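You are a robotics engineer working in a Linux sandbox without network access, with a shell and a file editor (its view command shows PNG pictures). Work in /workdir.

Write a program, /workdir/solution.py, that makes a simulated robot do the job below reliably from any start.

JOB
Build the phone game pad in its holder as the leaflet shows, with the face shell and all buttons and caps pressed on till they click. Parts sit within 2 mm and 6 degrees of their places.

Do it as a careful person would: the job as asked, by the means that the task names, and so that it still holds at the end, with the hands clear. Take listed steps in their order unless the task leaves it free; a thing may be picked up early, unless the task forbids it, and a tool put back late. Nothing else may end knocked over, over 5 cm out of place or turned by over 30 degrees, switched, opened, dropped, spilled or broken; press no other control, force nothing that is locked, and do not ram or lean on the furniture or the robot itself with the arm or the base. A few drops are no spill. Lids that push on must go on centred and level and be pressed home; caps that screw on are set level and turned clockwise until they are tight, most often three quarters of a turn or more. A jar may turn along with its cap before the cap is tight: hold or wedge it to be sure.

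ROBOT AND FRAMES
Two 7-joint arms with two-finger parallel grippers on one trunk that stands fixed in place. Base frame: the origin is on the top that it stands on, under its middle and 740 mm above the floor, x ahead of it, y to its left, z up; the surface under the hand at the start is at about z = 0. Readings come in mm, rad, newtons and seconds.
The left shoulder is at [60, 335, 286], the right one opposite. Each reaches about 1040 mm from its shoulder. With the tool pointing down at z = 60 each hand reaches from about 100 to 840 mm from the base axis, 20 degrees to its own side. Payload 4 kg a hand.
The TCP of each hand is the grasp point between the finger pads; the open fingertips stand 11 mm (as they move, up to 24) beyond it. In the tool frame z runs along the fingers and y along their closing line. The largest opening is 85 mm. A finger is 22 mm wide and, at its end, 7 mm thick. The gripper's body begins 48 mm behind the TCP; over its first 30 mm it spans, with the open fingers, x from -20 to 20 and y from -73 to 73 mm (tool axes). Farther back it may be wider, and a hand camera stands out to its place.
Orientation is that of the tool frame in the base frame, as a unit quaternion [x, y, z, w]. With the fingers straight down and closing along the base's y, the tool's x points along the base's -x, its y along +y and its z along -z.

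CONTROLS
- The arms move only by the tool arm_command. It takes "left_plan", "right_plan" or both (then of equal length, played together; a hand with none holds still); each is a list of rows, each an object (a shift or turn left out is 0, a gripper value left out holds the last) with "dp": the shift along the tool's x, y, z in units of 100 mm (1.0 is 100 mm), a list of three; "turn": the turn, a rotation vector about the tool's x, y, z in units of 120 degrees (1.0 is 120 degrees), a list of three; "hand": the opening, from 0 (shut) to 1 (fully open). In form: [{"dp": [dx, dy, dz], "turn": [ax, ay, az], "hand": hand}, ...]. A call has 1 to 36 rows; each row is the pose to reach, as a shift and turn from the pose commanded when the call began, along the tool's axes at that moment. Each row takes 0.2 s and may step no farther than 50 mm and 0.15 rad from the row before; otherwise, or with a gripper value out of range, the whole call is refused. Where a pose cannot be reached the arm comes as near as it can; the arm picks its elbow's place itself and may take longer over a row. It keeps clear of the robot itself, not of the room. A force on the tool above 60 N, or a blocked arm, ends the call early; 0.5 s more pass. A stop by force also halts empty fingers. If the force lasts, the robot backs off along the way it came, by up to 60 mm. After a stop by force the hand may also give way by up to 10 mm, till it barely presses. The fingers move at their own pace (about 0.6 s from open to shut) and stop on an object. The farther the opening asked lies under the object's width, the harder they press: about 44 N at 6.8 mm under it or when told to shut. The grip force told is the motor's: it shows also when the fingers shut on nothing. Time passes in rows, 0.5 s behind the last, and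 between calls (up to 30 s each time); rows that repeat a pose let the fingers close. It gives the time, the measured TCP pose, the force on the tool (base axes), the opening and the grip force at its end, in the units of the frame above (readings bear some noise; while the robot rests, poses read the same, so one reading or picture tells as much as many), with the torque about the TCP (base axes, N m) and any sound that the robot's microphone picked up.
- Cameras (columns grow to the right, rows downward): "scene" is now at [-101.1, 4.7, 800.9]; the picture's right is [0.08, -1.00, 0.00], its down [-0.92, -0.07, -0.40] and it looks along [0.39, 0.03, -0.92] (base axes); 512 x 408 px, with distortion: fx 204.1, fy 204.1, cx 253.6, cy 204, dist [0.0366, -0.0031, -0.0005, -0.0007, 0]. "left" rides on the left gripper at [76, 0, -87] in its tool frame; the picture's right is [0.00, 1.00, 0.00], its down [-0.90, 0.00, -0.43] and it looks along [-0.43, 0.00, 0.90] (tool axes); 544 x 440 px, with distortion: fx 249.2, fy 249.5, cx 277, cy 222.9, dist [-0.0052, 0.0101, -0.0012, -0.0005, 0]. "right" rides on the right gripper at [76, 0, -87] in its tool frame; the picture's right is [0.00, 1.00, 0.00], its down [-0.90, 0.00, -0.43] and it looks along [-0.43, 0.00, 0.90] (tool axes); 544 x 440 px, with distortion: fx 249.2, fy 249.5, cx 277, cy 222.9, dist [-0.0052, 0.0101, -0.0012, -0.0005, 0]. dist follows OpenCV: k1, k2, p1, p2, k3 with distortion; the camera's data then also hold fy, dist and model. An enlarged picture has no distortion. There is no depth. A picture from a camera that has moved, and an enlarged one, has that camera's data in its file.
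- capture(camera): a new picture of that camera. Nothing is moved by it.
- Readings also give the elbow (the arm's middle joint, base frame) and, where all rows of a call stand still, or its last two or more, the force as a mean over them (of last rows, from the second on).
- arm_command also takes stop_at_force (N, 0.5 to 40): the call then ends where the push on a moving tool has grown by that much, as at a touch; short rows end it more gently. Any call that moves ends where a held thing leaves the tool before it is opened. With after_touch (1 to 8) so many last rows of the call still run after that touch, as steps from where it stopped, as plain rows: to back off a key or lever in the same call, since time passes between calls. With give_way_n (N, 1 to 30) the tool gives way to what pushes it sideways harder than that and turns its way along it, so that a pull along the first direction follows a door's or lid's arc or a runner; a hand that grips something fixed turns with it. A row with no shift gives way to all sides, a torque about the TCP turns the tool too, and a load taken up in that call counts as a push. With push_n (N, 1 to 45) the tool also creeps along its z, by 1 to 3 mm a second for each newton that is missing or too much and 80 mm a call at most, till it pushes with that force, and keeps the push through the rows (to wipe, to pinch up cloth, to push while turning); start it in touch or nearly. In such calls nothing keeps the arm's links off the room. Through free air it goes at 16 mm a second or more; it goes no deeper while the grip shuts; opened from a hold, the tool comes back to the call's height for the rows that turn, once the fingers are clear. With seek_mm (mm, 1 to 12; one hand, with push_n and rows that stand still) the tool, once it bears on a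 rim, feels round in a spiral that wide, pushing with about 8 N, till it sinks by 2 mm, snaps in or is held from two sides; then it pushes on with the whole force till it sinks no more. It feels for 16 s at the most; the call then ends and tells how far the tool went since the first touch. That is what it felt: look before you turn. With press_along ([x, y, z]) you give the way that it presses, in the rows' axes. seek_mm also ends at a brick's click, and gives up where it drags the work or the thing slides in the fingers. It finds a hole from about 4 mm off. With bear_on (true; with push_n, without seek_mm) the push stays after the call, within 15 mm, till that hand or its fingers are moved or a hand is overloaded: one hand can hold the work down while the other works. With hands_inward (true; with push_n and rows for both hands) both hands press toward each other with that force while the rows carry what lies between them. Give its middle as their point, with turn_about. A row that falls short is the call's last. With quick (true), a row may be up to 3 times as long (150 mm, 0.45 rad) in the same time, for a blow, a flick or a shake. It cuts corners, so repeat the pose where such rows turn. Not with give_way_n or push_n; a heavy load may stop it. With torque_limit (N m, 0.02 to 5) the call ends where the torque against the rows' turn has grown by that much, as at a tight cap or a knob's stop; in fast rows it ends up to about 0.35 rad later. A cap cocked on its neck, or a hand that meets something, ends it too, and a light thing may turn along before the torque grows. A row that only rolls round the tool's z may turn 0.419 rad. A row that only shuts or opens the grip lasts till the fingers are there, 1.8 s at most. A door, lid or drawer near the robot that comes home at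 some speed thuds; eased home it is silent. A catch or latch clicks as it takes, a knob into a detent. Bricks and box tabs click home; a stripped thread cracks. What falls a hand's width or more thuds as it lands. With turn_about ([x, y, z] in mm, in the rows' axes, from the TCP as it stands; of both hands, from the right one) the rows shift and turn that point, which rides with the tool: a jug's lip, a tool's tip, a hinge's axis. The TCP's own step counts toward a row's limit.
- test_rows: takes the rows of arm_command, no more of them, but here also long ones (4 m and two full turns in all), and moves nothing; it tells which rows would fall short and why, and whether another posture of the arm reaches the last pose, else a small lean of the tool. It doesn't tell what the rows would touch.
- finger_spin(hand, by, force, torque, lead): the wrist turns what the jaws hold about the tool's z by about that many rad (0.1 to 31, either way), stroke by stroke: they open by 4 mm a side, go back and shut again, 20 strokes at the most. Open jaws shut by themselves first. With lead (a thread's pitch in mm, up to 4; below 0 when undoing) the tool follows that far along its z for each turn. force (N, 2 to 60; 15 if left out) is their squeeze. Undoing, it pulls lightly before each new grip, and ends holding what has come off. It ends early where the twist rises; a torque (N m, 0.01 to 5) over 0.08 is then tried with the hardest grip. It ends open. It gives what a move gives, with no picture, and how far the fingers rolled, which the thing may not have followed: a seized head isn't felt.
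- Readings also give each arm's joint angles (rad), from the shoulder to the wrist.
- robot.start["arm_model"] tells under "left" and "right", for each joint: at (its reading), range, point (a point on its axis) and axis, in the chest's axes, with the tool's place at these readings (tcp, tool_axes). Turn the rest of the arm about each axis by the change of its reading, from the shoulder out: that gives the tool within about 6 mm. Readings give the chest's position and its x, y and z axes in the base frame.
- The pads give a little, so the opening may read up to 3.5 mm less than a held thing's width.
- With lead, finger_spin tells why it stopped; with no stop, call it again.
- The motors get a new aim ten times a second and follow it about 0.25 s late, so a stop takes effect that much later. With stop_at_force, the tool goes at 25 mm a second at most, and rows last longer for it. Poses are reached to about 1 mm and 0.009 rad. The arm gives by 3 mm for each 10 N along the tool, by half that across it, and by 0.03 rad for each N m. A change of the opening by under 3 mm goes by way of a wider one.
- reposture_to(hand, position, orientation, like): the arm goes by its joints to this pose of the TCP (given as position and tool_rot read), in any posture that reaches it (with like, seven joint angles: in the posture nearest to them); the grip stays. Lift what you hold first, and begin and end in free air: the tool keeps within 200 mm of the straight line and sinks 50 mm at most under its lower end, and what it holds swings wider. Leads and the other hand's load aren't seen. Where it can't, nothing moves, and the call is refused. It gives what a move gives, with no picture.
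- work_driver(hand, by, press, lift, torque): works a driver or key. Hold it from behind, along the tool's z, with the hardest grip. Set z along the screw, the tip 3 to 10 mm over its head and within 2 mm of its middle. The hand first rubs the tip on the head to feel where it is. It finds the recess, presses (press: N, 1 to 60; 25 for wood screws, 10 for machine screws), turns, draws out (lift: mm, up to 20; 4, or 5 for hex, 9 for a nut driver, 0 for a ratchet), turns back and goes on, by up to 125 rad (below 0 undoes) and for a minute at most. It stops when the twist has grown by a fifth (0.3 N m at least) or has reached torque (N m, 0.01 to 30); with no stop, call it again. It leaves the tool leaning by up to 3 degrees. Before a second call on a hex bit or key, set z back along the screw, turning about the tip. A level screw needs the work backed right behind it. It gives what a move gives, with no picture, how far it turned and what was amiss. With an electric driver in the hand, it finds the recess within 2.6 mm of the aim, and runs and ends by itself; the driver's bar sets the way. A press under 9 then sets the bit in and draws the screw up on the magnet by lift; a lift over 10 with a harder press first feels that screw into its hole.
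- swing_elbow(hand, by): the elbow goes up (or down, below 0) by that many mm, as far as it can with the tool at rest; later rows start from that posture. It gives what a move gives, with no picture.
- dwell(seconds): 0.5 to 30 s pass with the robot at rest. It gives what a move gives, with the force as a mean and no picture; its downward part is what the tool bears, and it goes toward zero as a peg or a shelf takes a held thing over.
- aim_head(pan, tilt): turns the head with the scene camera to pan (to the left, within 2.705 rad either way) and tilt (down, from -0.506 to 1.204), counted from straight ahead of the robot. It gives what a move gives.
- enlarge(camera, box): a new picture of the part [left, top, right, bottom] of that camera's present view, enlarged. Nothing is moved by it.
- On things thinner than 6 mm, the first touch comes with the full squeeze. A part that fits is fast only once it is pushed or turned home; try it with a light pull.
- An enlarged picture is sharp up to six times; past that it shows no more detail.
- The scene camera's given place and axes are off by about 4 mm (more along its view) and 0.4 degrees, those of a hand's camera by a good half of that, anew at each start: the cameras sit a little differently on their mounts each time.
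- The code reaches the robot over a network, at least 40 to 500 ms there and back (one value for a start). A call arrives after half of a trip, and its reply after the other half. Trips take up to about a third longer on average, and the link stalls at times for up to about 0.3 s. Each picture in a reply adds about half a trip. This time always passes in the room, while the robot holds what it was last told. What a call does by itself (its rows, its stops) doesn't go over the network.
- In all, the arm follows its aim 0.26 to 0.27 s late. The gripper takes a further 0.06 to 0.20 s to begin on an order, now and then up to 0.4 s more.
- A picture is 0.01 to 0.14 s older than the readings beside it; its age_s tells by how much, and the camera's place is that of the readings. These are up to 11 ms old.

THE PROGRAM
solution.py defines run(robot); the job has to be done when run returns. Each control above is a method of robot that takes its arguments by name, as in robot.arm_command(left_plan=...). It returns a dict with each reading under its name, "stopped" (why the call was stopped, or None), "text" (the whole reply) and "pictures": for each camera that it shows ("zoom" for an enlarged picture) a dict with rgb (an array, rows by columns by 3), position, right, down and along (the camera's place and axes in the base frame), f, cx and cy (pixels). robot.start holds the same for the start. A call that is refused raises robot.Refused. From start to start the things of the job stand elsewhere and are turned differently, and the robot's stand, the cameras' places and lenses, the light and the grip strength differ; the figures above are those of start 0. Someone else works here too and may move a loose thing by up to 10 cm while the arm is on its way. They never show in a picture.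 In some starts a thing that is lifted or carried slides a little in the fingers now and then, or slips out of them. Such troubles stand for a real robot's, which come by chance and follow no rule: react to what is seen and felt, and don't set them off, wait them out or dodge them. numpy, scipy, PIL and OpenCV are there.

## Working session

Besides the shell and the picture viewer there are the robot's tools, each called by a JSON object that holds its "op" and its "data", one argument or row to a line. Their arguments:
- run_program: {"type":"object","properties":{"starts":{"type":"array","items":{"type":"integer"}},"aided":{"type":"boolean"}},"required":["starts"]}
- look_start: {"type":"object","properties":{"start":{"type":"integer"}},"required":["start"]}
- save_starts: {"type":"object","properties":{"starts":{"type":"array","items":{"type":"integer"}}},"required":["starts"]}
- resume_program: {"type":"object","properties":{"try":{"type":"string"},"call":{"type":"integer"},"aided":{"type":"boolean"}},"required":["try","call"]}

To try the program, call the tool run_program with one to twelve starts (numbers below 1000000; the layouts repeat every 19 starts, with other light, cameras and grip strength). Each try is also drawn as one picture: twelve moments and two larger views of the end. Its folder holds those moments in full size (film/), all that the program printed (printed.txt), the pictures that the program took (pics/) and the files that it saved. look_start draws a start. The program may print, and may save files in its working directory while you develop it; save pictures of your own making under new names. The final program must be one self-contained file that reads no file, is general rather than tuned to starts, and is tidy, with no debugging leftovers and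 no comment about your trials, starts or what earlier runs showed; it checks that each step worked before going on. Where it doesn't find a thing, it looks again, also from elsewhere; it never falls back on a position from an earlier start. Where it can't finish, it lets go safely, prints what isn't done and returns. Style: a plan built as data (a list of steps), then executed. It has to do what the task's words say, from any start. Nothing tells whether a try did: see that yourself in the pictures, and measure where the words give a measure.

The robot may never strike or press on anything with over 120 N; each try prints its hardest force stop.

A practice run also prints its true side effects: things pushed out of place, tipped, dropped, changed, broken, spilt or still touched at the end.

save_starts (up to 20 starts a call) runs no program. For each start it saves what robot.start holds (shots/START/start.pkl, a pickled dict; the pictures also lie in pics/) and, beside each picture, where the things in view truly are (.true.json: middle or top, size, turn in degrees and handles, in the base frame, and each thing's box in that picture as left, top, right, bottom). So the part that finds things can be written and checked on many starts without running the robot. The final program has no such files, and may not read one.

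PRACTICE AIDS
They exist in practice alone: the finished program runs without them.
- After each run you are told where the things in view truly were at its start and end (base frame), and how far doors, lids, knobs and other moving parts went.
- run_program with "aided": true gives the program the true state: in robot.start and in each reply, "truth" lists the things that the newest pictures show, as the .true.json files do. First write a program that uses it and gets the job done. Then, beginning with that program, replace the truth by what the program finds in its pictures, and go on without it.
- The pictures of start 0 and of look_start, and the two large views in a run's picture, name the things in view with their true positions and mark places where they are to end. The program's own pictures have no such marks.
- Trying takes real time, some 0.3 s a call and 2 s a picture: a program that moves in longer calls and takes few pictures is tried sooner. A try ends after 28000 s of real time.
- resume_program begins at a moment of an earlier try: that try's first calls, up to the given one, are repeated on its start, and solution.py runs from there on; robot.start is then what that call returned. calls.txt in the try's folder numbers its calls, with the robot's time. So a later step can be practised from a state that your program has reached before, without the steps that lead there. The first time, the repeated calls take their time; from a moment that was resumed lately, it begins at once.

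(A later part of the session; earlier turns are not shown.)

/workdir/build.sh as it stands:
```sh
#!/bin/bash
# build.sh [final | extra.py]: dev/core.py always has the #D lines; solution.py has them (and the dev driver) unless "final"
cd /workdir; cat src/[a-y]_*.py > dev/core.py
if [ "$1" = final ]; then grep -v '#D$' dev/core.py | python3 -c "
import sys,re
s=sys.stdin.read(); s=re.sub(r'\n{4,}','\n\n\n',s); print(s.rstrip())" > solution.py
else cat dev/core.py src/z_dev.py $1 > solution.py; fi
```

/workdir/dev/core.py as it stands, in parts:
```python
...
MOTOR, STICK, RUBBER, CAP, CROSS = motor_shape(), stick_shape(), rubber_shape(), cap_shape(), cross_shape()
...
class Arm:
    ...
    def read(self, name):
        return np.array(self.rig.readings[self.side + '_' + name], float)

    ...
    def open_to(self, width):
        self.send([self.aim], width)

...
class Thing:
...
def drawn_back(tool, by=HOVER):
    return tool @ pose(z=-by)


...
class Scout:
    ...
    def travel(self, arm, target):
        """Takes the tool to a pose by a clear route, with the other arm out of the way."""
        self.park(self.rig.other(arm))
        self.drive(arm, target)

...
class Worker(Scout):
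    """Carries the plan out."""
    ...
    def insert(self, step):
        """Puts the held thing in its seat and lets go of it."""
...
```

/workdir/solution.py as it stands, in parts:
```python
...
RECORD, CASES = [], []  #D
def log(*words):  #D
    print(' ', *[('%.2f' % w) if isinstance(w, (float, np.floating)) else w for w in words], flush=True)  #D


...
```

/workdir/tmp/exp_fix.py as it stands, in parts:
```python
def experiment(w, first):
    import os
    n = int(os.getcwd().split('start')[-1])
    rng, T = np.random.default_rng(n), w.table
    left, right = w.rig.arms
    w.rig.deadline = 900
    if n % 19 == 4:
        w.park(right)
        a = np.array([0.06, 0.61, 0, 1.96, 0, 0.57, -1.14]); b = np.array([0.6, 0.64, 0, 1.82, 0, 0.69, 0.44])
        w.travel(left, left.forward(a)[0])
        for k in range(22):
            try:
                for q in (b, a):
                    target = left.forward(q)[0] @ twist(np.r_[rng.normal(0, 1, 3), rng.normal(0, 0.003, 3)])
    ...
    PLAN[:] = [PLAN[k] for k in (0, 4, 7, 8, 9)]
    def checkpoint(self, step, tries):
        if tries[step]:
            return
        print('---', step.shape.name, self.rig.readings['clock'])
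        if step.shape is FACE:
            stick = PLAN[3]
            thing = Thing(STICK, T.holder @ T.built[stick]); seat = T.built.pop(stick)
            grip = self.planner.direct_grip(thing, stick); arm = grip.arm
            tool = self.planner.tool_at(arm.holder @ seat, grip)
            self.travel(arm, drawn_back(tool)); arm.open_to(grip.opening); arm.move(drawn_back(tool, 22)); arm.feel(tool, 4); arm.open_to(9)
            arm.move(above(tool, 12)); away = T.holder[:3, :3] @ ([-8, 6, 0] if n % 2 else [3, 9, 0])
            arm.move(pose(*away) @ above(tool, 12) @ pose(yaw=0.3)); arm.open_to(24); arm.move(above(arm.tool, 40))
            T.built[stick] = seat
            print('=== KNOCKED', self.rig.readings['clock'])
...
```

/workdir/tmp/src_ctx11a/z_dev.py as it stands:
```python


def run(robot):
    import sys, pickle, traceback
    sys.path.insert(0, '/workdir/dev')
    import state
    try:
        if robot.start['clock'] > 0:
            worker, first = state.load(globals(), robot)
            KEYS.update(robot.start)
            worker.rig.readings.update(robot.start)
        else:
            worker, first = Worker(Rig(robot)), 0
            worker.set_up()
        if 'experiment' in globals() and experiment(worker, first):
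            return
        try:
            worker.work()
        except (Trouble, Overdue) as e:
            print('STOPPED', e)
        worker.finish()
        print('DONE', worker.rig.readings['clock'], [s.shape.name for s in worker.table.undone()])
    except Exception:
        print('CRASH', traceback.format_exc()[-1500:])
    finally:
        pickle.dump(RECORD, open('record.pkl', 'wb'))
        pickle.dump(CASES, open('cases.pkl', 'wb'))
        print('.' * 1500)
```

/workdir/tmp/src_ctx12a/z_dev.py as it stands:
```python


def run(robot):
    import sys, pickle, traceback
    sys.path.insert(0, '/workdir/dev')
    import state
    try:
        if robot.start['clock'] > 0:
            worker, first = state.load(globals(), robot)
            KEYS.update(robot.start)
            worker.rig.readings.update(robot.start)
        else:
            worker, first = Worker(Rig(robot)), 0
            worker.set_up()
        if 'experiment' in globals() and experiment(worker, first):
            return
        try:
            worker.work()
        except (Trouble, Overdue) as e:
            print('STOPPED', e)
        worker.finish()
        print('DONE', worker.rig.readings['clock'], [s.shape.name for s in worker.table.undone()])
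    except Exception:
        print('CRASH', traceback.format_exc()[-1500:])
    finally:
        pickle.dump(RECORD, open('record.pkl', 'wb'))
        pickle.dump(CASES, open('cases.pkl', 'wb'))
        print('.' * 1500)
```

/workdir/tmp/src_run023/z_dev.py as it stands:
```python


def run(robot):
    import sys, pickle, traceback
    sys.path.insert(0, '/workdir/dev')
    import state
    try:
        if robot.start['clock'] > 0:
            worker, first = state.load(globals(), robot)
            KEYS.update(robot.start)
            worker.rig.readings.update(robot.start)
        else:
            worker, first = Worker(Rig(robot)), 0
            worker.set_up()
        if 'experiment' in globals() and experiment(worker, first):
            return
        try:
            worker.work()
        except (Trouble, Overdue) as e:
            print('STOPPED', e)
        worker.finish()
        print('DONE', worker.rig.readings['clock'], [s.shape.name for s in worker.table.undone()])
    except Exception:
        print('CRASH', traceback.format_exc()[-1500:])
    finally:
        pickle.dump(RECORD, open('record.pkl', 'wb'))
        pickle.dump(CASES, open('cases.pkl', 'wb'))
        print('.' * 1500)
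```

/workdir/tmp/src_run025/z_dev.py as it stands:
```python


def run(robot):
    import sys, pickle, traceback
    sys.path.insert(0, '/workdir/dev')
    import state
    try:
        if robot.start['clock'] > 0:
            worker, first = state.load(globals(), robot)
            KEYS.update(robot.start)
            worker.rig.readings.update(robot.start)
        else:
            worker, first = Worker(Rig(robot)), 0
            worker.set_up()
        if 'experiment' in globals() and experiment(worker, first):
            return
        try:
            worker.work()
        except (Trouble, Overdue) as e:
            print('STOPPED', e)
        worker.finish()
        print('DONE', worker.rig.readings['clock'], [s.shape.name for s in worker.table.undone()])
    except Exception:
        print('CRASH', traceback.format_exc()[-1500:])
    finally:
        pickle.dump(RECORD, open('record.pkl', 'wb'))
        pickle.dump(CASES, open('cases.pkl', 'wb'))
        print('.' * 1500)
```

{"op": "run_program", "data": {
  "starts": [422,405,418]
}}

```text
start 422: the program ran to its end; ended at 491 s after 179 calls; force stops 0; side effects: none; picture: runs/031_start422/film.png
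truly, at the start (base frame, mm): lower shell middle [125.0, 160.0, 9.0], turned -142.0 degrees; pad battery middle [424.0, -206.0, 4.0], turned 157.0 degrees; circuit board middle [364.0, 57.0, 14.0], turned -58.0 degrees; rumble motor middle [363.0, 226.0, 5.0], turned -78.0 degrees; stick module middle [483.0, 78.0, 8.0], turned 129.0 degrees; contact rubber middle [509.0, 230.0, 14.0], turned -61.0 degrees; rumble motor middle [470.0, 305.0, 5.0], turned 152.0 degrees; stick module middle [411.0, -44.0, 8.0], turned 85.0 degrees; contact rubber middle [540.0, 174.0, 14.0], turned -61.0 degrees; face shell middle [264.0, -333.0, 8.0], turned 180.0 degrees; shoulder bar middle [453.0, -363.0, 6.0], turned 130.0 degrees; thumb cap middle [476.0, -433.0, 7.0], turned -102.0 degrees; direction cross middle [379.0, -156.0, 7.0], turned 179.0 degrees; home button middle [459.0, -100.0, 6.0], turned -119.0 degrees; play button middle [535.0, -554.0, 6.0], turned -15.0 degrees; leaflet middle [613.0, -153.0, 133.0], turned -90.0 degrees
truly, at the end (base frame, mm): lower shell middle [125.0, 160.0, 9.0], turned -142.0 degrees; pad battery middle [424.0, -206.0, 4.0], turned 157.0 degrees; circuit board middle [364.0, 57.0, 14.0], turned -58.0 degrees; rumble motor middle [363.0, 226.0, 5.0], turned -78.0 degrees; stick module middle [483.0, 78.0, 8.0], turned 129.0 degrees; contact rubber middle [271.0, 21.0, 3.0], turned -121.0 degrees; rumble motor middle [470.0, 305.0, 5.0], turned 152.0 degrees; stick module middle [411.0, -44.0, 8.0], turned 85.0 degrees; contact rubber middle [540.0, 174.0, 14.0], turned -61.0 degrees; face shell middle [264.0, -333.0, 8.0], turned 180.0 degrees; shoulder bar middle [453.0, -363.0, 6.0], turned 130.0 degrees; direction cross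 middle [431.0, -140.0, 7.0], turned 161.0 degrees; home button middle [459.0, -100.0, 6.0], turned -119.0 degrees; leaflet middle [613.0, -153.0, 133.0], turned -90.0 degrees; board rest middle [364.0, 57.0, 6.0], turned 32.0 degrees; rubber rest middle [523.0, 204.0, 6.0], turned -61.0 degrees
0.11 -0.    0.01]
  set down [271.5  19.5   0. ] tilt 0.00 lean 5.73 fall 0.00
  on mat [-0.04  0.24  0.2 ] [0.3 1.2 0. ]
  stray grip right [ 386.08 -149.06   32.8 ] width 22.50 32.50 lean 0.00 
  at grip False [-0.3  -0.24 -1.1   0.    0.    0.08] [ 1.1 -0.4 -0.3]
  shut 21.50 20.3 [-0.02 -0.1  -0.7   0.    0.    0.08]
  set down [ 431.5 -140.5    0. ] tilt 0.00 lean 0.00 fall 0.00
  on mat [-0.34  0.1  -1.  ] [-0.1 -0.1 -0.9]
  gather [1.68] 1.68
  attitude [1.33 1.03 1.03 1.03 1.03]
  candidate 12 3 contact rubber 30.50 [270.58  20.51   1.9 ] tilt 0.25 rating 1.03
  ODD SWING left 13.10 [ 0.97  0.48  0.03  2.08 -0.03  0.58 -2.04] [-0.01 -0.1   0.    1.56  0.    1.68  0.01] [ 0.04 -0.1   0.04  1.56  0.    1.68  0.  ]
  gather [1.42] 1.42
  attitude [0.89 0.77 0.76 0.45 0.45]
  candidate 15 3 direction cross 27.00 [ 431.06 -140.67    7.55] tilt 0.33 rating 0.77
moved [('contact rubber', array([270.58,  20.51,   0.  ])), ('direction cross', array([ 431.06, -140.67,    0.  ]))] 490.3
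............................................................................................................................................................................................................................................................................................................................................................................................................................................................................................................................................................................................................................................................................................................................................................................................................................................................................................................................................................................................................................................................................................................................................................................................................................................................................................................................................................................................................................................................................................................................................................

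start 405: the program ran to its end; ended at 244 s after 159 calls; force stops 0; side effects: none; picture: runs/031_start405/film.png
truly, at the start (base frame, mm): lower shell middle [237.0, 133.0, 9.0], turned -17.0 degrees; pad battery middle [323.0, 248.0, 4.0], turned 44.0 degrees; circuit board middle [426.0, 129.0, 14.0], turned -53.0 degrees; stick module middle [255.0, 418.0, 8.0], turned -112.0 degrees; contact rubber middle [425.0, 348.0, 14.0], turned -106.0 degrees; rumble motor middle [505.0, 339.0, 5.0], turned -44.0 degrees; contact rubber middle [408.0, 287.0, 14.0], turned -106.0 degrees; face shell middle [275.0, -266.0, 8.0], turned 31.0 degrees; shoulder bar middle [460.0, -150.0, 6.0], turned 179.0 degrees; thumb cap middle [381.0, -547.0, 7.0], turned 146.0 degrees; thumb cap middle [520.0, -443.0, 7.0], turned 33.0 degrees; direction cross middle [379.0, -464.0, 7.0], turned -8.0 degrees; home button middle [511.0, -291.0, 6.0], turned 161.0 degrees; play button middle [470.0, -344.0, 6.0], turned -123.0 degrees; play button middle [542.0, -316.0, 6.0], turned -143.0 degrees; play button middle [422.0, -149.0, 6.0], turned -94.0 degrees
truly, at the end (base frame, mm): lower shell middle [302.0, -62.0, 21.0], turned -90.0 degrees; pad battery middle [323.0, 248.0, 4.0], turned 44.0 degrees; circuit board middle [302.0, -61.0, 28.0], turned -89.0 degrees; rumble motor middle [262.0, 291.0, 5.0], turned 144.0 degrees; stick module middle [290.0, -78.0, 35.0], turned -179.0 degrees; contact rubber middle [425.0, 348.0, 14.0], turned -106.0 degrees; rumble motor middle [505.0, 339.0, 5.0], turned -44.0 degrees; stick module middle [290.0, -45.0, 35.0], turned 91.0 degrees; contact rubber middle [408.0, 287.0, 14.0], turned -106.0 degrees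; face shell middle [275.0, -266.0, 8.0], turned 31.0 degrees; shoulder bar middle [460.0, -150.0, 6.0], turned 179.0 degrees; thumb cap middle [381.0, -547.0, 7.0], turned 146.0 degrees; shoulder bar middle [196.0, -412.0, 6.0], turned 49.0 degrees; thumb cap middle [520.0, -443.0, 7.0], turned 33.0 degrees; direction cross middle [379.0, -464.0, 7.0], turned -8.0 degrees; home button middle [511.0, -291.0, 6.0], turned 161.0 degrees
dule [np.float32(1.47)]
  inspect 22 stick module [287.35 115.49   0.  ] -20.83 moved 0.39 share 0.99
  at grip False [ 0.29  0.6  -0.3   0.17  0.32  0.02] [-0.3 -0.9  0.5]
  shut 15.70 23.7 [-0.42 -0.42 -0.1   0.17  0.32  0.02]
  in hand 23 [-0.52  0.32 -0.8 ] share 0.99 width 15.70
  over seat [-0.11  0.06 -6.6   0.24 -0.08 -0.03]
  in seat [ 0.3  -0.74  0.5   0.08 -0.24 -0.03] [-0.5  1.2  0.3] deep -0.10
  centred [ 0.2  -0.14  0.5  -0.24  0.4  -0.03] [ 0.9  0.6 -0.4]
  placed 24 [ 0.18 -0.32  0.83] 1.00
--- face shell 244.3
CRASH Traceback (most recent call last):
  File "solution.py", line 2424, in run
    worker.work()
    ~~~~~~~~~~~^^
  File "solution.py", line 2365, in work
    self.checkpoint(step, tries)  #D
    ~~~~~~~~~~~~~~~^^^^^^^^^^^^^
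  File "solution.py", line 2474, in checkpoint
    grip = self.planner.direct_grip(thing, stick); arm = grip.arm
                                                         ^^^^^^^^
AttributeError: 'NoneType' object has no attribute 'arm'

............................................................................................................................................................................................................................................................................................................................................................................................................................................................................................................................................................................................................................................................................................................................................................................................................................................................................................................................................................................................................................................................................................................................................................................................................................................................................................................................................................................................................................................................................................................................................................

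start 418: the program ran to its end; ended at 257 s after 148 calls; force stops 0; side effects: none; picture: runs/031_start418/film.png
truly, at the start (base frame, mm): lower shell middle [148.0, 112.0, 9.0], turned -144.0 degrees; pad battery middle [462.0, 546.0, 4.0], turned -172.0 degrees; circuit board middle [366.0, 258.0, 14.0], turned -119.0 degrees; rumble motor middle [541.0, 331.0, 5.0], turned -36.0 degrees; stick module middle [484.0, -21.0, 8.0], turned -55.0 degrees; contact rubber middle [340.0, 463.0, 14.0], turned -118.0 degrees; rumble motor middle [438.0, 478.0, 5.0], turned -131.0 degrees; stick module middle [469.0, 392.0, 8.0], turned -26.0 degrees; contact rubber middle [310.0, 406.0, 14.0], turned -118.0 degrees; face shell middle [265.0, -238.0, 8.0], turned 34.0 degrees; shoulder bar middle [399.0, 89.0, 6.0], turned 78.0 degrees; thumb cap middle [313.0, -384.0, 7.0], turned -179.0 degrees; shoulder bar middle [390.0, -385.0, 6.0], turned -3.0 degrees; direction cross middle [448.0, -93.0, 7.0], turned -157.0 degrees; home button middle [412.0, -47.0, 6.0], turned 139.0 degrees; play button middle [273.0, -118.0, 6.0], turned 44.0 degrees
truly, at the end (base frame, mm): lower shell middle [302.0, 38.0, 21.0], turned -90.0 degrees; pad battery middle [462.0, 546.0, 4.0], turned -172.0 degrees; circuit board middle [301.0, 39.0, 28.0], turned -90.0 degrees; rumble motor middle [541.0, 331.0, 5.0], turned -36.0 degrees; stick module middle [289.0, 55.0, 35.0], turned -90.0 degrees; contact rubber middle [340.0, 463.0, 14.0], turned -118.0 degrees; rumble motor middle [438.0, 478.0, 5.0], turned -131.0 degrees; stick module middle [289.0, 22.0, 35.0], turned -89.0 degrees; contact rubber middle [310.0, 406.0, 14.0], turned -118.0 degrees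; face shell middle [265.0, -238.0, 8.0], turned 34.0 degrees; shoulder bar middle [399.0, 89.0, 6.0], turned 78.0 degrees; thumb cap middle [313.0, -384.0, 7.0], turned -179.0 degrees; shoulder bar middle [390.0, -385.0, 6.0], turned -3.0 degrees; thumb cap middle [206.0, -476.0, 7.0], turned -129.0 degrees; direction cross middle [448.0, -93.0, 7.0], turned -157.0 degrees; home button middle [412.0, -47.0, 6.0], turned 139.0 degrees
ening 26 hold [-3.   0.  27.8  0.   0.   0. ]
  recognise stick module [np.float32(1.58)]
  inspect 22 stick module [469.18 392.51   0.  ] -25.25 moved 1.17 share 0.95
  at grip False [ 0.61 -0.42  0.1   0.07  0.33 -0.18] [-0.3 -1.9 -0.4]
  shut 16.10 23.0 [ 0.61 -0.42  0.    0.07  0.33 -0.18]
  in hand 23 [-0.35 -0.11 -0.98] share 0.98 width 16.10
  over seat [-0.12 -0.32 -7.1  -0.32 -0.    0.08]
  in seat [ 0.07  0.28  0.1  -0.32 -0.    0.08] [-0.6  0.7 -0.3] deep 0.00
  placed 24 [-0.56 -0.41  1.94] 0.98
--- face shell 256.8
CRASH Traceback (most recent call last):
  File "solution.py", line 2424, in run
    worker.work()
    ~~~~~~~~~~~^^
  File "solution.py", line 2365, in work
    self.checkpoint(step, tries)  #D
    ~~~~~~~~~~~~~~~^^^^^^^^^^^^^
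  File "solution.py", line 2474, in checkpoint
    grip = self.planner.direct_grip(thing, stick); arm = grip.arm
                                                         ^^^^^^^^
AttributeError: 'NoneType' object has no attribute 'arm'

............................................................................................................................................................................................................................................................................................................................................................................................................................................................................................................................................................................................................................................................................................................................................................................................................................................................................................................................................................................................................................................................................................................................................................................................................................................................................................................................................................................................................................................................................................................................................................
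```

```bash
cd /workdir; for d in runs/031_*; do echo "## $d"; grep -n "ODD\|LEG\|legs done\|moved \[\|TROUBLE\|^---\|KNOCK\|Recover\|placed\|TAKE\|DONE\|STOP\|CRASH\|stray grip\|set down\|candidate\|leant on" $d/printed.txt | cut -c1-190 | tail -42; done
```

```text
## runs/031_start405
1:  ODD SWING left 5.00 [-0.06 -0.1  -0.05  1.56 -0.01  1.68  0.01] [-0.27 -0.04  0.    1.83  0.    1.36  0.  ] [-0.18 -0.04  0.08  1.83  0.    1.36  0.  ]
3:  ODD SWING right 11.60 [0.85 0.49 0.   1.93 0.   0.72 2.28] [-1.05 -0.04  0.    1.83  0.    1.36  0.  ] [-1.03 -0.04  0.03  1.83 -0.    1.36  0.01]
27:--- lower shell 88.2
29:  ODD SWING left 15.40 [ 1.02  0.67  0.03  1.57 -0.02  0.91 -2.27] [ 0.83  0.33 -0.    2.4  -0.    0.41 -0.5 ] [ 0.81  0.33 -0.02  2.4   0.01  0.41 -0.5 ]
37:  placed 14 [-0.16 -0.16 -0.03] 0.80
38:--- circuit board 128.5
48:  placed 17 [-0.79 -0.23  0.43] 0.73
49:--- stick module 151.9
58:  placed 20 [0.37 0.09 2.38] 0.99
59:--- stick module 187.9
65:  set down [287.5 115.5   0. ] tilt 0.00 lean 15.00 fall 0.00
76:  placed 24 [ 0.18 -0.32  0.83] 1.00
77:--- face shell 244.3
78:CRASH Traceback (most recent call last):
## runs/031_start418
1:  ODD SWING left 9.20 [-0.09 -0.1  -0.07  1.56 -0.01  1.69  0.02] [-0.53 -0.04  0.    1.83  0.    1.36  0.  ] [-0.33 -0.04  0.19  1.83  0.01  1.36 -0.01]
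3:  ODD SWING right 12.10 [ 0.98  0.64 -0.01  1.65  0.01  0.86  2.28] [-1.05 -0.04  0.    1.83 -0.    1.36  0.01] [-1.   -0.04  0.05  1.83  0.    1.36  0.01]
26:--- lower shell 105.5
28:  ODD SWING left 16.20 [ 0.87  0.53  0.02  1.86 -0.02  0.76 -2.26] [-0.53 -0.04  0.    1.83  0.    1.36  0.  ] [-0.49 -0.04  0.04  1.83  0.    1.35  0.  ]
32:  ODD SWING right 2.00 [ 1.36  0.61 -0.02  1.8   0.02  0.72 -0.77] [ 1.37  0.61  0.    1.8   0.    0.73 -0.75] [ 1.36  0.61 -0.02  1.8   0.02  0.72 -0.76]
40:  placed 15 [0.11 0.17 0.25] 0.82
41:--- circuit board 158.8
51:  placed 18 [ 0.14 -0.48 -0.09] 0.78
52:--- stick module 187.5
61:  placed 21 [-0.02  0.07  1.29] 0.99
62:--- stick module 218.9
71:  placed 24 [-0.56 -0.41  1.94] 0.98
72:--- face shell 256.8
73:CRASH Traceback (most recent call last):
## runs/031_start422
1:  ODD SWING left 5.80 [ 0.06 -0.1   0.06  1.56  0.01  1.68 -0.  ] [-0.01 -0.1   0.    1.56  0.    1.68  0.01] [ 0.06 -0.1   0.06  1.56  0.01  1.68 -0.  ]
3:  ODD SWING right 11.50 [ 0.62  0.39 -0.01  2.14  0.01  0.62  2.28] [-1.05 -0.04  0.    1.83  0.    1.36  0.  ] [-1.04 -0.04  0.01  1.83  0.    1.36  0.01]
24:  ODD SWING left 12.50 [ 1.11  0.85  0.02  1.19 -0.02  1.1  -2.27] [ 0.58  0.63  0.01  1.57 -0.01  0.84 -1.71] [ 0.58  0.63  0.01  1.57 -0.01  0.84 -1.7 ]
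25:legs done 372.9
26:  stray grip left [507.83 231.62  35.84] width 33 43 lean 5.73 
29:  set down [271.5  19.5   0. ] tilt 0.00 lean 5.73 fall 0.00
31:  stray grip right [ 386.08 -149.06   32.8 ] width 22.50 32.50 lean 0.00 
34:  set down [ 431.5 -140.5    0. ] tilt 0.00 lean 0.00 fall 0.00
38:  candidate 12 3 contact rubber 30.50 [270.58  20.51   1.9 ] tilt 0.25 rating 1.03
39:  ODD SWING left 13.10 [ 0.97  0.48  0.03  2.08 -0.03  0.58 -2.04] [-0.01 -0.1   0.    1.56  0.    1.68  0.01] [ 0.04 -0.1   0.04  1.56  0.    1.68  0.  ]
42:  candidate 15 3 direction cross 27.00 [ 431.06 -140.67    7.55] tilt 0.33 rating 0.77
43:moved [('contact rubber', array([270.58,  20.51,   0.  ])), ('direction cross', array([ 431.06, -140.67,    0.  ]))] 490.3
```

```bash
cd /workdir; python3 - <<'EOF'
s=open('tmp/exp_fix.py').read()
a=s.index("            thing = Thing(STICK"); b=s.index("            self.travel(arm, drawn_back(tool)); arm.open_to(grip.opening)")
s=s[:a]+"""            seat, grip = T.built[stick], LAST[0]; arm = grip.arm
            tool = arm.holder @ seat @ grip.hold
"""+s[b:]
s=s.replace("self.travel(arm, drawn_back(tool)); arm.open_to(grip.opening)","arm.open_to(20)")
s=s.replace("    def checkpoint(self, step, tries):","""    LAST, insert = [None], Worker.insert
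    def noting(self, step):
        LAST[0] = self.held[1]
        insert(self, step)
    Worker.insert = noting
    def checkpoint(self, step, tries):""").replace("w.rig.deadline = 900","w.rig.deadline = 750")
open('tmp/exp_fix.py','w').write(s)
EOF
sed -n '/PLAN\[:\]/,$p' tmp/exp_fix.py; ./build.sh tmp/exp_fix.py; timeout 100 python3 -c "import solution"
```

```text
    PLAN[:] = [PLAN[k] for k in (0, 4, 7, 8, 9)]
    LAST, insert = [None], Worker.insert
    def noting(self, step):
        LAST[0] = self.held[1]
        insert(self, step)
    Worker.insert = noting
    def checkpoint(self, step, tries):
        if tries[step]:
            return
        print('---', step.shape.name, self.rig.readings['clock'])
        if step.shape is FACE:
            stick = PLAN[3]
            seat, grip = T.built[stick], LAST[0]; arm = grip.arm
            tool = arm.holder @ seat @ grip.hold
            arm.open_to(20); arm.move(drawn_back(tool, 22)); arm.feel(tool, 4); arm.open_to(9)
            arm.move(above(tool, 12)); away = T.holder[:3, :3] @ ([-8, 6, 0] if n % 2 else [3, 9, 0])
            arm.move(pose(*away) @ above(tool, 12) @ pose(yaw=0.3)); arm.open_to(24); arm.move(above(arm.tool, 40))
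            T.built[stick] = seat
            print('=== KNOCKED', self.rig.readings['clock'])
    Worker.checkpoint = checkpoint
```

{"op": "run_program", "data": {
  "starts": [405,418]
}}

```text
start 405: the program ran to its end; ended at 522 s after 292 calls; force stops 0; side effects: none; picture: runs/032_start405/film.png
truly, at the start (base frame, mm): lower shell middle [237.0, 133.0, 9.0], turned -17.0 degrees; pad battery middle [323.0, 248.0, 4.0], turned 44.0 degrees; circuit board middle [426.0, 129.0, 14.0], turned -53.0 degrees; stick module middle [255.0, 418.0, 8.0], turned -112.0 degrees; contact rubber middle [425.0, 348.0, 14.0], turned -106.0 degrees; rumble motor middle [505.0, 339.0, 5.0], turned -44.0 degrees; contact rubber middle [408.0, 287.0, 14.0], turned -106.0 degrees; face shell middle [275.0, -266.0, 8.0], turned 31.0 degrees; shoulder bar middle [460.0, -150.0, 6.0], turned 179.0 degrees; thumb cap middle [381.0, -547.0, 7.0], turned 146.0 degrees; thumb cap middle [520.0, -443.0, 7.0], turned 33.0 degrees; direction cross middle [379.0, -464.0, 7.0], turned -8.0 degrees; home button middle [511.0, -291.0, 6.0], turned 161.0 degrees; play button middle [470.0, -344.0, 6.0], turned -123.0 degrees; play button middle [542.0, -316.0, 6.0], turned -143.0 degrees; play button middle [422.0, -149.0, 6.0], turned -94.0 degrees
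truly, at the end (base frame, mm): lower shell middle [302.0, -62.0, 21.0], turned -90.0 degrees; pad battery middle [323.0, 248.0, 4.0], turned 44.0 degrees; circuit board middle [302.0, -61.0, 28.0], turned -90.0 degrees; rumble motor middle [262.0, 291.0, 5.0], turned 144.0 degrees; stick module middle [289.0, -78.0, 35.0], turned 90.0 degrees; contact rubber middle [425.0, 348.0, 14.0], turned -106.0 degrees; rumble motor middle [505.0, 339.0, 5.0], turned -44.0 degrees; stick module middle [290.0, -44.0, 35.0], turned 90.0 degrees; contact rubber middle [408.0, 287.0, 14.0], turned -106.0 degrees; face shell middle [302.0, -62.0, 31.0], turned -90.0 degrees; shoulder bar middle [460.0, -150.0, 6.0], turned 179.0 degrees; thumb cap middle [381.0, -547.0, 7.0], turned 146.0 degrees; shoulder bar middle [196.0, -412.0, 6.0], turned 49.0 degrees; thumb cap middle [520.0, -443.0, 7.0], turned 33.0 degrees; direction cross middle [379.0, -464.0, 7.0], turned -8.0 degrees; home button middle [511.0, -291.0, 6.0], turned 161.0 degrees
[-0.68 -0.43  0.    0.28 -0.23 -0.19] [-0.4 -0.5 -0.2]
  shut 16.00 24.3 [-0.81 -0.48 -0.1  -0.16  0.03 -0.19]
  in hand 36 [-0.17  0.2  -1.22] share 0.89 width 16.00
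  over seat [-0.39  0.32 -6.7   0.08 -0.24 -0.22]
  in seat [-0.38 -0.18 -1.2  -0.4   0.08 -0.22] [ 0.3  0.6 -1.4] deep -0.10
  placed 37 [0.91 0.34 2.13] 0.99
  grip right [ 351.5  -300.47   23.69] 89.60 opening 70 hold [ 0.    0.   23.69 -0.   -0.   -3.14]
  recognise face shell [np.float32(0.94), np.float32(0.36)]
  inspect 38 face shell [ 351.66 -299.03    0.  ] -90.44 moved 1.45 share 0.94
  at grip False [ 0.43  0.24 -0.21  0.08 -0.08 -0.11] [0.2 0.5 0. ]
  shut 60.00 29.0 [ 0.33  0.34 -0.21  0.    0.16  0.21]
  in hand 39 [ 0.07  0.09 -0.29] share 0.79 width 60.00
  over seat [ -0.24   0.31 -15.6    0.08  -0.24   0.02]
  >> {'heard': 'snap'}
  in seat [ 0.06 -0.69 -0.4   0.08  0.24  0.02] [ 1.  -0.7  0.9] deep -0.21
  press 15 [-0.1   0.11  0.1 ] [-0.5 -0.4  1.4]
  placed 40 [ 0.04 -0.23  0.36] 0.88
DONE 521.9 []
............................................................................................................................................................................................................................................................................................................................................................................................................................................................................................................................................................................................................................................................................................................................................................................................................................................................................................................................................................................................................................................................................................................................................................................................................................................................................................................................................................................................................................................................................................................................................................

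start 418: the program ran to its end; ended at 696 s after 325 calls; force stops 0; side effects: none; picture: runs/032_start418/film.png
truly, at the start (base frame, mm): lower shell middle [148.0, 112.0, 9.0], turned -144.0 degrees; pad battery middle [462.0, 546.0, 4.0], turned -172.0 degrees; circuit board middle [366.0, 258.0, 14.0], turned -119.0 degrees; rumble motor middle [541.0, 331.0, 5.0], turned -36.0 degrees; stick module middle [484.0, -21.0, 8.0], turned -55.0 degrees; contact rubber middle [340.0, 463.0, 14.0], turned -118.0 degrees; rumble motor middle [438.0, 478.0, 5.0], turned -131.0 degrees; stick module middle [469.0, 392.0, 8.0], turned -26.0 degrees; contact rubber middle [310.0, 406.0, 14.0], turned -118.0 degrees; face shell middle [265.0, -238.0, 8.0], turned 34.0 degrees; shoulder bar middle [399.0, 89.0, 6.0], turned 78.0 degrees; thumb cap middle [313.0, -384.0, 7.0], turned -179.0 degrees; shoulder bar middle [390.0, -385.0, 6.0], turned -3.0 degrees; direction cross middle [448.0, -93.0, 7.0], turned -157.0 degrees; home button middle [412.0, -47.0, 6.0], turned 139.0 degrees; play button middle [273.0, -118.0, 6.0], turned 44.0 degrees
truly, at the end (base frame, mm): lower shell middle [302.0, 38.0, 21.0], turned -90.0 degrees; pad battery middle [462.0, 546.0, 4.0], turned -172.0 degrees; circuit board middle [302.0, 39.0, 28.0], turned -90.0 degrees; rumble motor middle [541.0, 331.0, 5.0], turned -36.0 degrees; stick module middle [290.0, 56.0, 35.0], turned -90.0 degrees; contact rubber middle [340.0, 463.0, 14.0], turned -118.0 degrees; rumble motor middle [438.0, 478.0, 5.0], turned -131.0 degrees; stick module middle [290.0, 22.0, 35.0], turned -1.0 degrees; contact rubber middle [310.0, 406.0, 14.0], turned -118.0 degrees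; face shell middle [302.0, 38.0, 31.0], turned -90.0 degrees; shoulder bar middle [399.0, 89.0, 6.0], turned 78.0 degrees; thumb cap middle [313.0, -384.0, 7.0], turned -179.0 degrees; shoulder bar middle [390.0, -385.0, 6.0], turned -3.0 degrees; thumb cap middle [206.0, -476.0, 7.0], turned -129.0 degrees; direction cross middle [448.0, -93.0, 7.0], turned -157.0 degrees; home button middle [412.0, -47.0, 6.0], turned 139.0 degrees
0.3   0.25  0.4   0.32  0.07 -0.11] [-0.2  0.  -1.4]
  shut 16.00 22.3 [ 0.43  0.2   0.1   0.32  0.07 -0.11]
  in hand 43 [-0.15  0.34 -0.18] share 0.99 width 16.00
  over seat [-0.07  0.18 -6.4   0.16  0.   -0.21]
  in seat [ 0.34 -0.32  0.1   0.16  0.   -0.21] [-0.1  1.  -0.6] deep 0.10
  placed 44 [-0.01  0.34  1.01] 0.99
  grip left [ 160.39 -155.8    23.69] -79.13 opening 70 hold [ 0.    0.   23.69 -0.   -0.   -3.14]
  recognise face shell [np.float32(0.95), np.float32(0.38)]
  inspect 45 face shell [ 160.03 -156.28    0.  ] 100.96 moved 0.61 share 0.95
  at grip False [ 0.29  0.19 -0.71  0.03 -0.32  0.08] [-0.3  0.4 -0.1]
  shut 60.10 32.9 [ 0.09  0.15 -0.21 -0.1   0.23  0.08]
  in hand 46 [ 0.13  0.19 -0.07] share 0.84 width 60.10
  over seat [ -0.19  -0.05 -14.7    0.16   0.16  -0.07]
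  >> {'heard': 'snap'}
  in seat [-0.49  0.05 -0.3  -0.08  0.24  0.09] [-0.8 -0.1  0.5] deep -0.21
  press 15 [-0.8   0.65  0.  ] [-0.1  0.4  1.5]
  placed 47 [0.22 0.25 0.02] 0.89
DONE 696.2 []
............................................................................................................................................................................................................................................................................................................................................................................................................................................................................................................................................................................................................................................................................................................................................................................................................................................................................................................................................................................................................................................................................................................................................................................................................................................................................................................................................................................................................................................................................................................................................................
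```

```bash
cd /workdir; for d in runs/032_*; do echo "## $d"; sed -n '/--- face/,$p' $d/printed.txt | grep "ODD\|TROUBLE\|^---\|KNOCK\|Recover\|placed\|TAKE\|DONE\|STOP\|CRASH\|stray grip\|set down\|candidate\|leant\|press\|in seat" | cut -c1-150 | head -40; done
```

```text
## runs/032_start405
--- face shell 244.9
=== KNOCKED 254.9
  in seat [  1.04  -0.16 -10.    -0.24   0.08   0.36] [-1.3  0.9  1.2] deep 0.59
  leant [ 0.74 -0.37 -9.8  -0.32  0.16  0.36] [-0.2 -0.6  3.8]
  leant [ 4.34 -1.36 -9.8  -0.08  0.4   0.36] [ 0.2  2.4 12. ]
Recovering at the face shell: the face shell does not go in
  set down [ 351.5 -300.5    0. ] tilt 0.00 lean 0.00 fall 0.00
  placed 27 [ 0.67 -0.19 -0.24] 0.55
TAKE BACK False
  candidate 28 3 stick module 24.69 [297.22 -71.41  37.49] tilt 0.33 rating 0.71
  candidate 28 3 stick module 24.69 [297.23 -71.41  37.49] tilt 0.30 rating 0.71
  candidate 28 3 stick module 24.69 [269.42 -83.09  17.41] tilt 115.74 rating 0.35
  stray grip right [307.22 -74.77  56.72] width 16 26 lean 5.73 
  ODD SWING left 22.60 [-0.19 -0.04  0.07  1.83  0.    1.36  0.  ] [-0.27 -0.04  0.    1.83  0.    1.36  0.  ] [-0.19 -0.04  0.07  1.83  0.    1.36  0
  set down [175.5 -76.5   0. ] tilt 0.00 lean 5.41 fall 0.00
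  candidate 31 3 stick module 24.69 [175.12 -75.52   7.86] tilt 1.20 rating 0.71
  candidate 31 3 stick module 24.69 [175.13 -75.53   7.86] tilt 1.30 rating 0.71
  ODD SWING left 17.90 [-0.19 -0.04  0.07  1.83  0.    1.36  0.  ] [-0.27 -0.04  0.    1.83  0.    1.36  0.  ] [-0.19 -0.04  0.07  1.83  0.    1.36  0
  placed 34 [1.31 0.65 1.39] 1.00
  in seat [-0.38 -0.18 -1.2  -0.4   0.08 -0.22] [ 0.3  0.6 -1.4] deep -0.10
  placed 37 [0.91 0.34 2.13] 0.99
  in seat [ 0.06 -0.69 -0.4   0.08  0.24  0.02] [ 1.  -0.7  0.9] deep -0.21
  press 15 [-0.1   0.11  0.1 ] [-0.5 -0.4  1.4]
  placed 40 [ 0.04 -0.23  0.36] 0.88
DONE 521.9 []
## runs/032_start418
--- face shell 264.1
=== KNOCKED 275.6
  in seat [  0.63  -0.45 -10.2    0.     0.    -0.07] [-1.   0.2  1.2] deep -0.71
  leant [ 0.42 -0.85 -9.9   0.    0.16 -0.07] [-0.3  0.   4.7]
  press 15 [ 0.6  -0.35 -1.9 ] [ 0.  -0.3  1.5]
  press 30 [-0.1   0.35 -1.6 ] [-1.2  1.   2.8]
  placed 27 [-0.03 -0.78  0.73] 0.40
TAKE BACK False
  candidate 28 3 face shell 84.96 [301.3  42.8  33. ] tilt 1.94 rating 0.84
  stray grip left [301.27  57.8   48.33] width 60 70 lean 0.00 
  ODD SWING right 12.90 [-0.84 -0.05  0.2   1.83  0.01  1.35 -0.  ] [-1.05 -0.04  0.    1.83 -0.    1.36  0.01] [-0.84 -0.05  0.2   1.83  0.01  1.35 -
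  set down [ 159.5 -156.5    0. ] tilt 0.00 lean 1.90 fall 0.00
  candidate 31 3 face shell 84.96 [ 160.39 -155.8     8.31] tilt 0.10 rating 0.98
  ODD SWING right 18.10 [ 1.22 -0.07 -0.06  2.48  0.    0.74  1.87] [-1.05 -0.04  0.    1.83 -0.    1.36  0.01] [-0.88 -0.05  0.16  1.83  0.01  1.35  
  placed 34 [ -0.4   -0.43 -15.11] 0.71
TAKE BACK False
  candidate 35 3 stick module 24.69 [289.97  22.66  36.14] tilt 12.20 rating 0.64
  candidate 35 3 stick module 24.69 [289.97  22.66  36.14] tilt 12.18 rating 0.64
  candidate 35 3 stick module 24.69 [317.09  40.96  22.28] tilt 125.40 rating 0.38
  stray grip left [293.92  21.34  56.01] width 16 26 lean 0.00 
  ODD SWING right 23.20 [-0.88 -0.05  0.16  1.83  0.01  1.35 -0.01] [-1.05 -0.04  0.    1.83 -0.    1.36  0.01] [-0.88 -0.05  0.16  1.83  0.01  1.35 -
  set down [191.5  19.5   0. ] tilt 0.00 lean 12.16 fall 0.06
  candidate 38 3 stick module 24.69 [191.86  19.79   8.39] tilt 1.61 rating 0.68
  candidate 38 3 stick module 24.69 [191.83  19.77   8.37] tilt 2.34 rating 0.67
  ODD SWING right 17.10 [-0.88 -0.05  0.16  1.83  0.01  1.35 -0.01] [-1.05 -0.04  0.    1.83 -0.    1.36  0.01] [-0.88 -0.05  0.16  1.83  0.01  1.35 -
  placed 41 [-0.41 -1.32  1.62] 0.99
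  in seat [ 0.34 -0.32  0.1   0.16  0.   -0.21] [-0.1  1.  -0.6] deep 0.10
  placed 44 [-0.01  0.34  1.01] 0.99
  in seat [-0.49  0.05 -0.3  -0.08  0.24  0.09] [-0.8 -0.1  0.5] deep -0.21
  press 15 [-0.8   0.65  0.  ] [-0.1  0.4  1.5]
  placed 47 [0.22 0.25 0.02] 0.89
DONE 696.2 []
```

```bash
cd /workdir; ./build.sh final; python3 dev/lint.py | tail -5; timeout 100 python3 -c "import solution"; diff tmp/final_025.py solution.py; grep -c "#D\|log(\|RECORD\|pickle\|open(" solution.py; awk 'length>120' solution.py | wc -l; cp solution.py tmp/final_033.py; cp -r src tmp/src_run033
```

```text
unused ['run', '__post_init__']
2338 lines; >120: 0 max 120
434a435
>     shows: float = 0.5            # the share of its edges that has to show; more than the empty seat has of them
439,441c440,442
<     Step(BATTERY, LOWER, pose(0, 0, 2), 3),
<     Step(MOTOR, LOWER, pose(-44.5, 0, 2.2), 3),
<     Step(MOTOR, LOWER, pose(44.5, 0, 2.2), 3),
---
>     Step(BATTERY, LOWER, pose(0, 0, 2), 3, shows=0.7),
>     Step(MOTOR, LOWER, pose(-44.5, 0, 2.2), 3, shows=0.6),
>     Step(MOTOR, LOWER, pose(44.5, 0, 2.2), 3, shows=0.6),
443,446c444,447
<     Step(RUBBER, BOARD, pose(-46, -2, 1.6), 3),
<     Step(RUBBER, BOARD, pose(46, -2, 1.6), 3),
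<     Step(STICK, BOARD, pose(-16.3, -12, 1.9), 3),
<     Step(STICK, BOARD, pose(16.3, -12, 1.9), 3),
---
>     Step(RUBBER, BOARD, pose(-46, -2, 1.6), 3, shows=0.6),
>     Step(RUBBER, BOARD, pose(46, -2, 1.6), 3, shows=0.6),
>     Step(STICK, BOARD, pose(-16.3, -12, 1.9), 3, shows=0.8),
>     Step(STICK, BOARD, pose(16.3, -12, 1.9), 3, shows=0.8),
1333a1335,1343
>     def put_off(self, thing):
>         """Puts a hemmed-in thing off until its nearest neighbour, if it has one, has been moved away."""
>         self.loose.remove(thing)
>         gaps = [(other.body.distance(thing.middle), other) for other in self.loose]
>         gap, neighbour = min(gaps, key=first, default=(np.inf, None))
>         if gap < thing.shape.size + 20:
>             neighbour.astray = True
>         self.loose.append(thing)
> 
2129a2140
>             self.table.put_off(thing)
2159a2171
>             self.table.shake()
2190c2202
<         good = share > 0.5 and apart(seen, place) < 1.9 and abs(wrap(yaw_of(seen) - yaw_of(place))) < 0.09
---
>         good = share > step.shows and apart(seen, place) < 1.9 and abs(wrap(yaw_of(seen) - yaw_of(place))) < 0.09
5
0
```

```bash
cd /workdir; grep -n "#D\|log(\|RECORD\|pickle\|open(" solution.py | cut -c1-140
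```

```text
508:    log = np.log(np.float32(rgb) + 10)
537:    gx, gy = np.gradient(np.log(image + 15), axis=(0, 1))
709:    odds = {tint: np.clip(np.log(lit(tint)[seen] / usual[seen] + 1e-9), -2, 2).reshape(known.shape)
804:        greys = np.log(view.sample(view.project(carry(place, rings)), view.smoothed(0.8)) + 10)
938:            return (0.2 + colour) * np.exp(-np.log(4 * patch.sum() / shape.area) ** 2 / 2)
```

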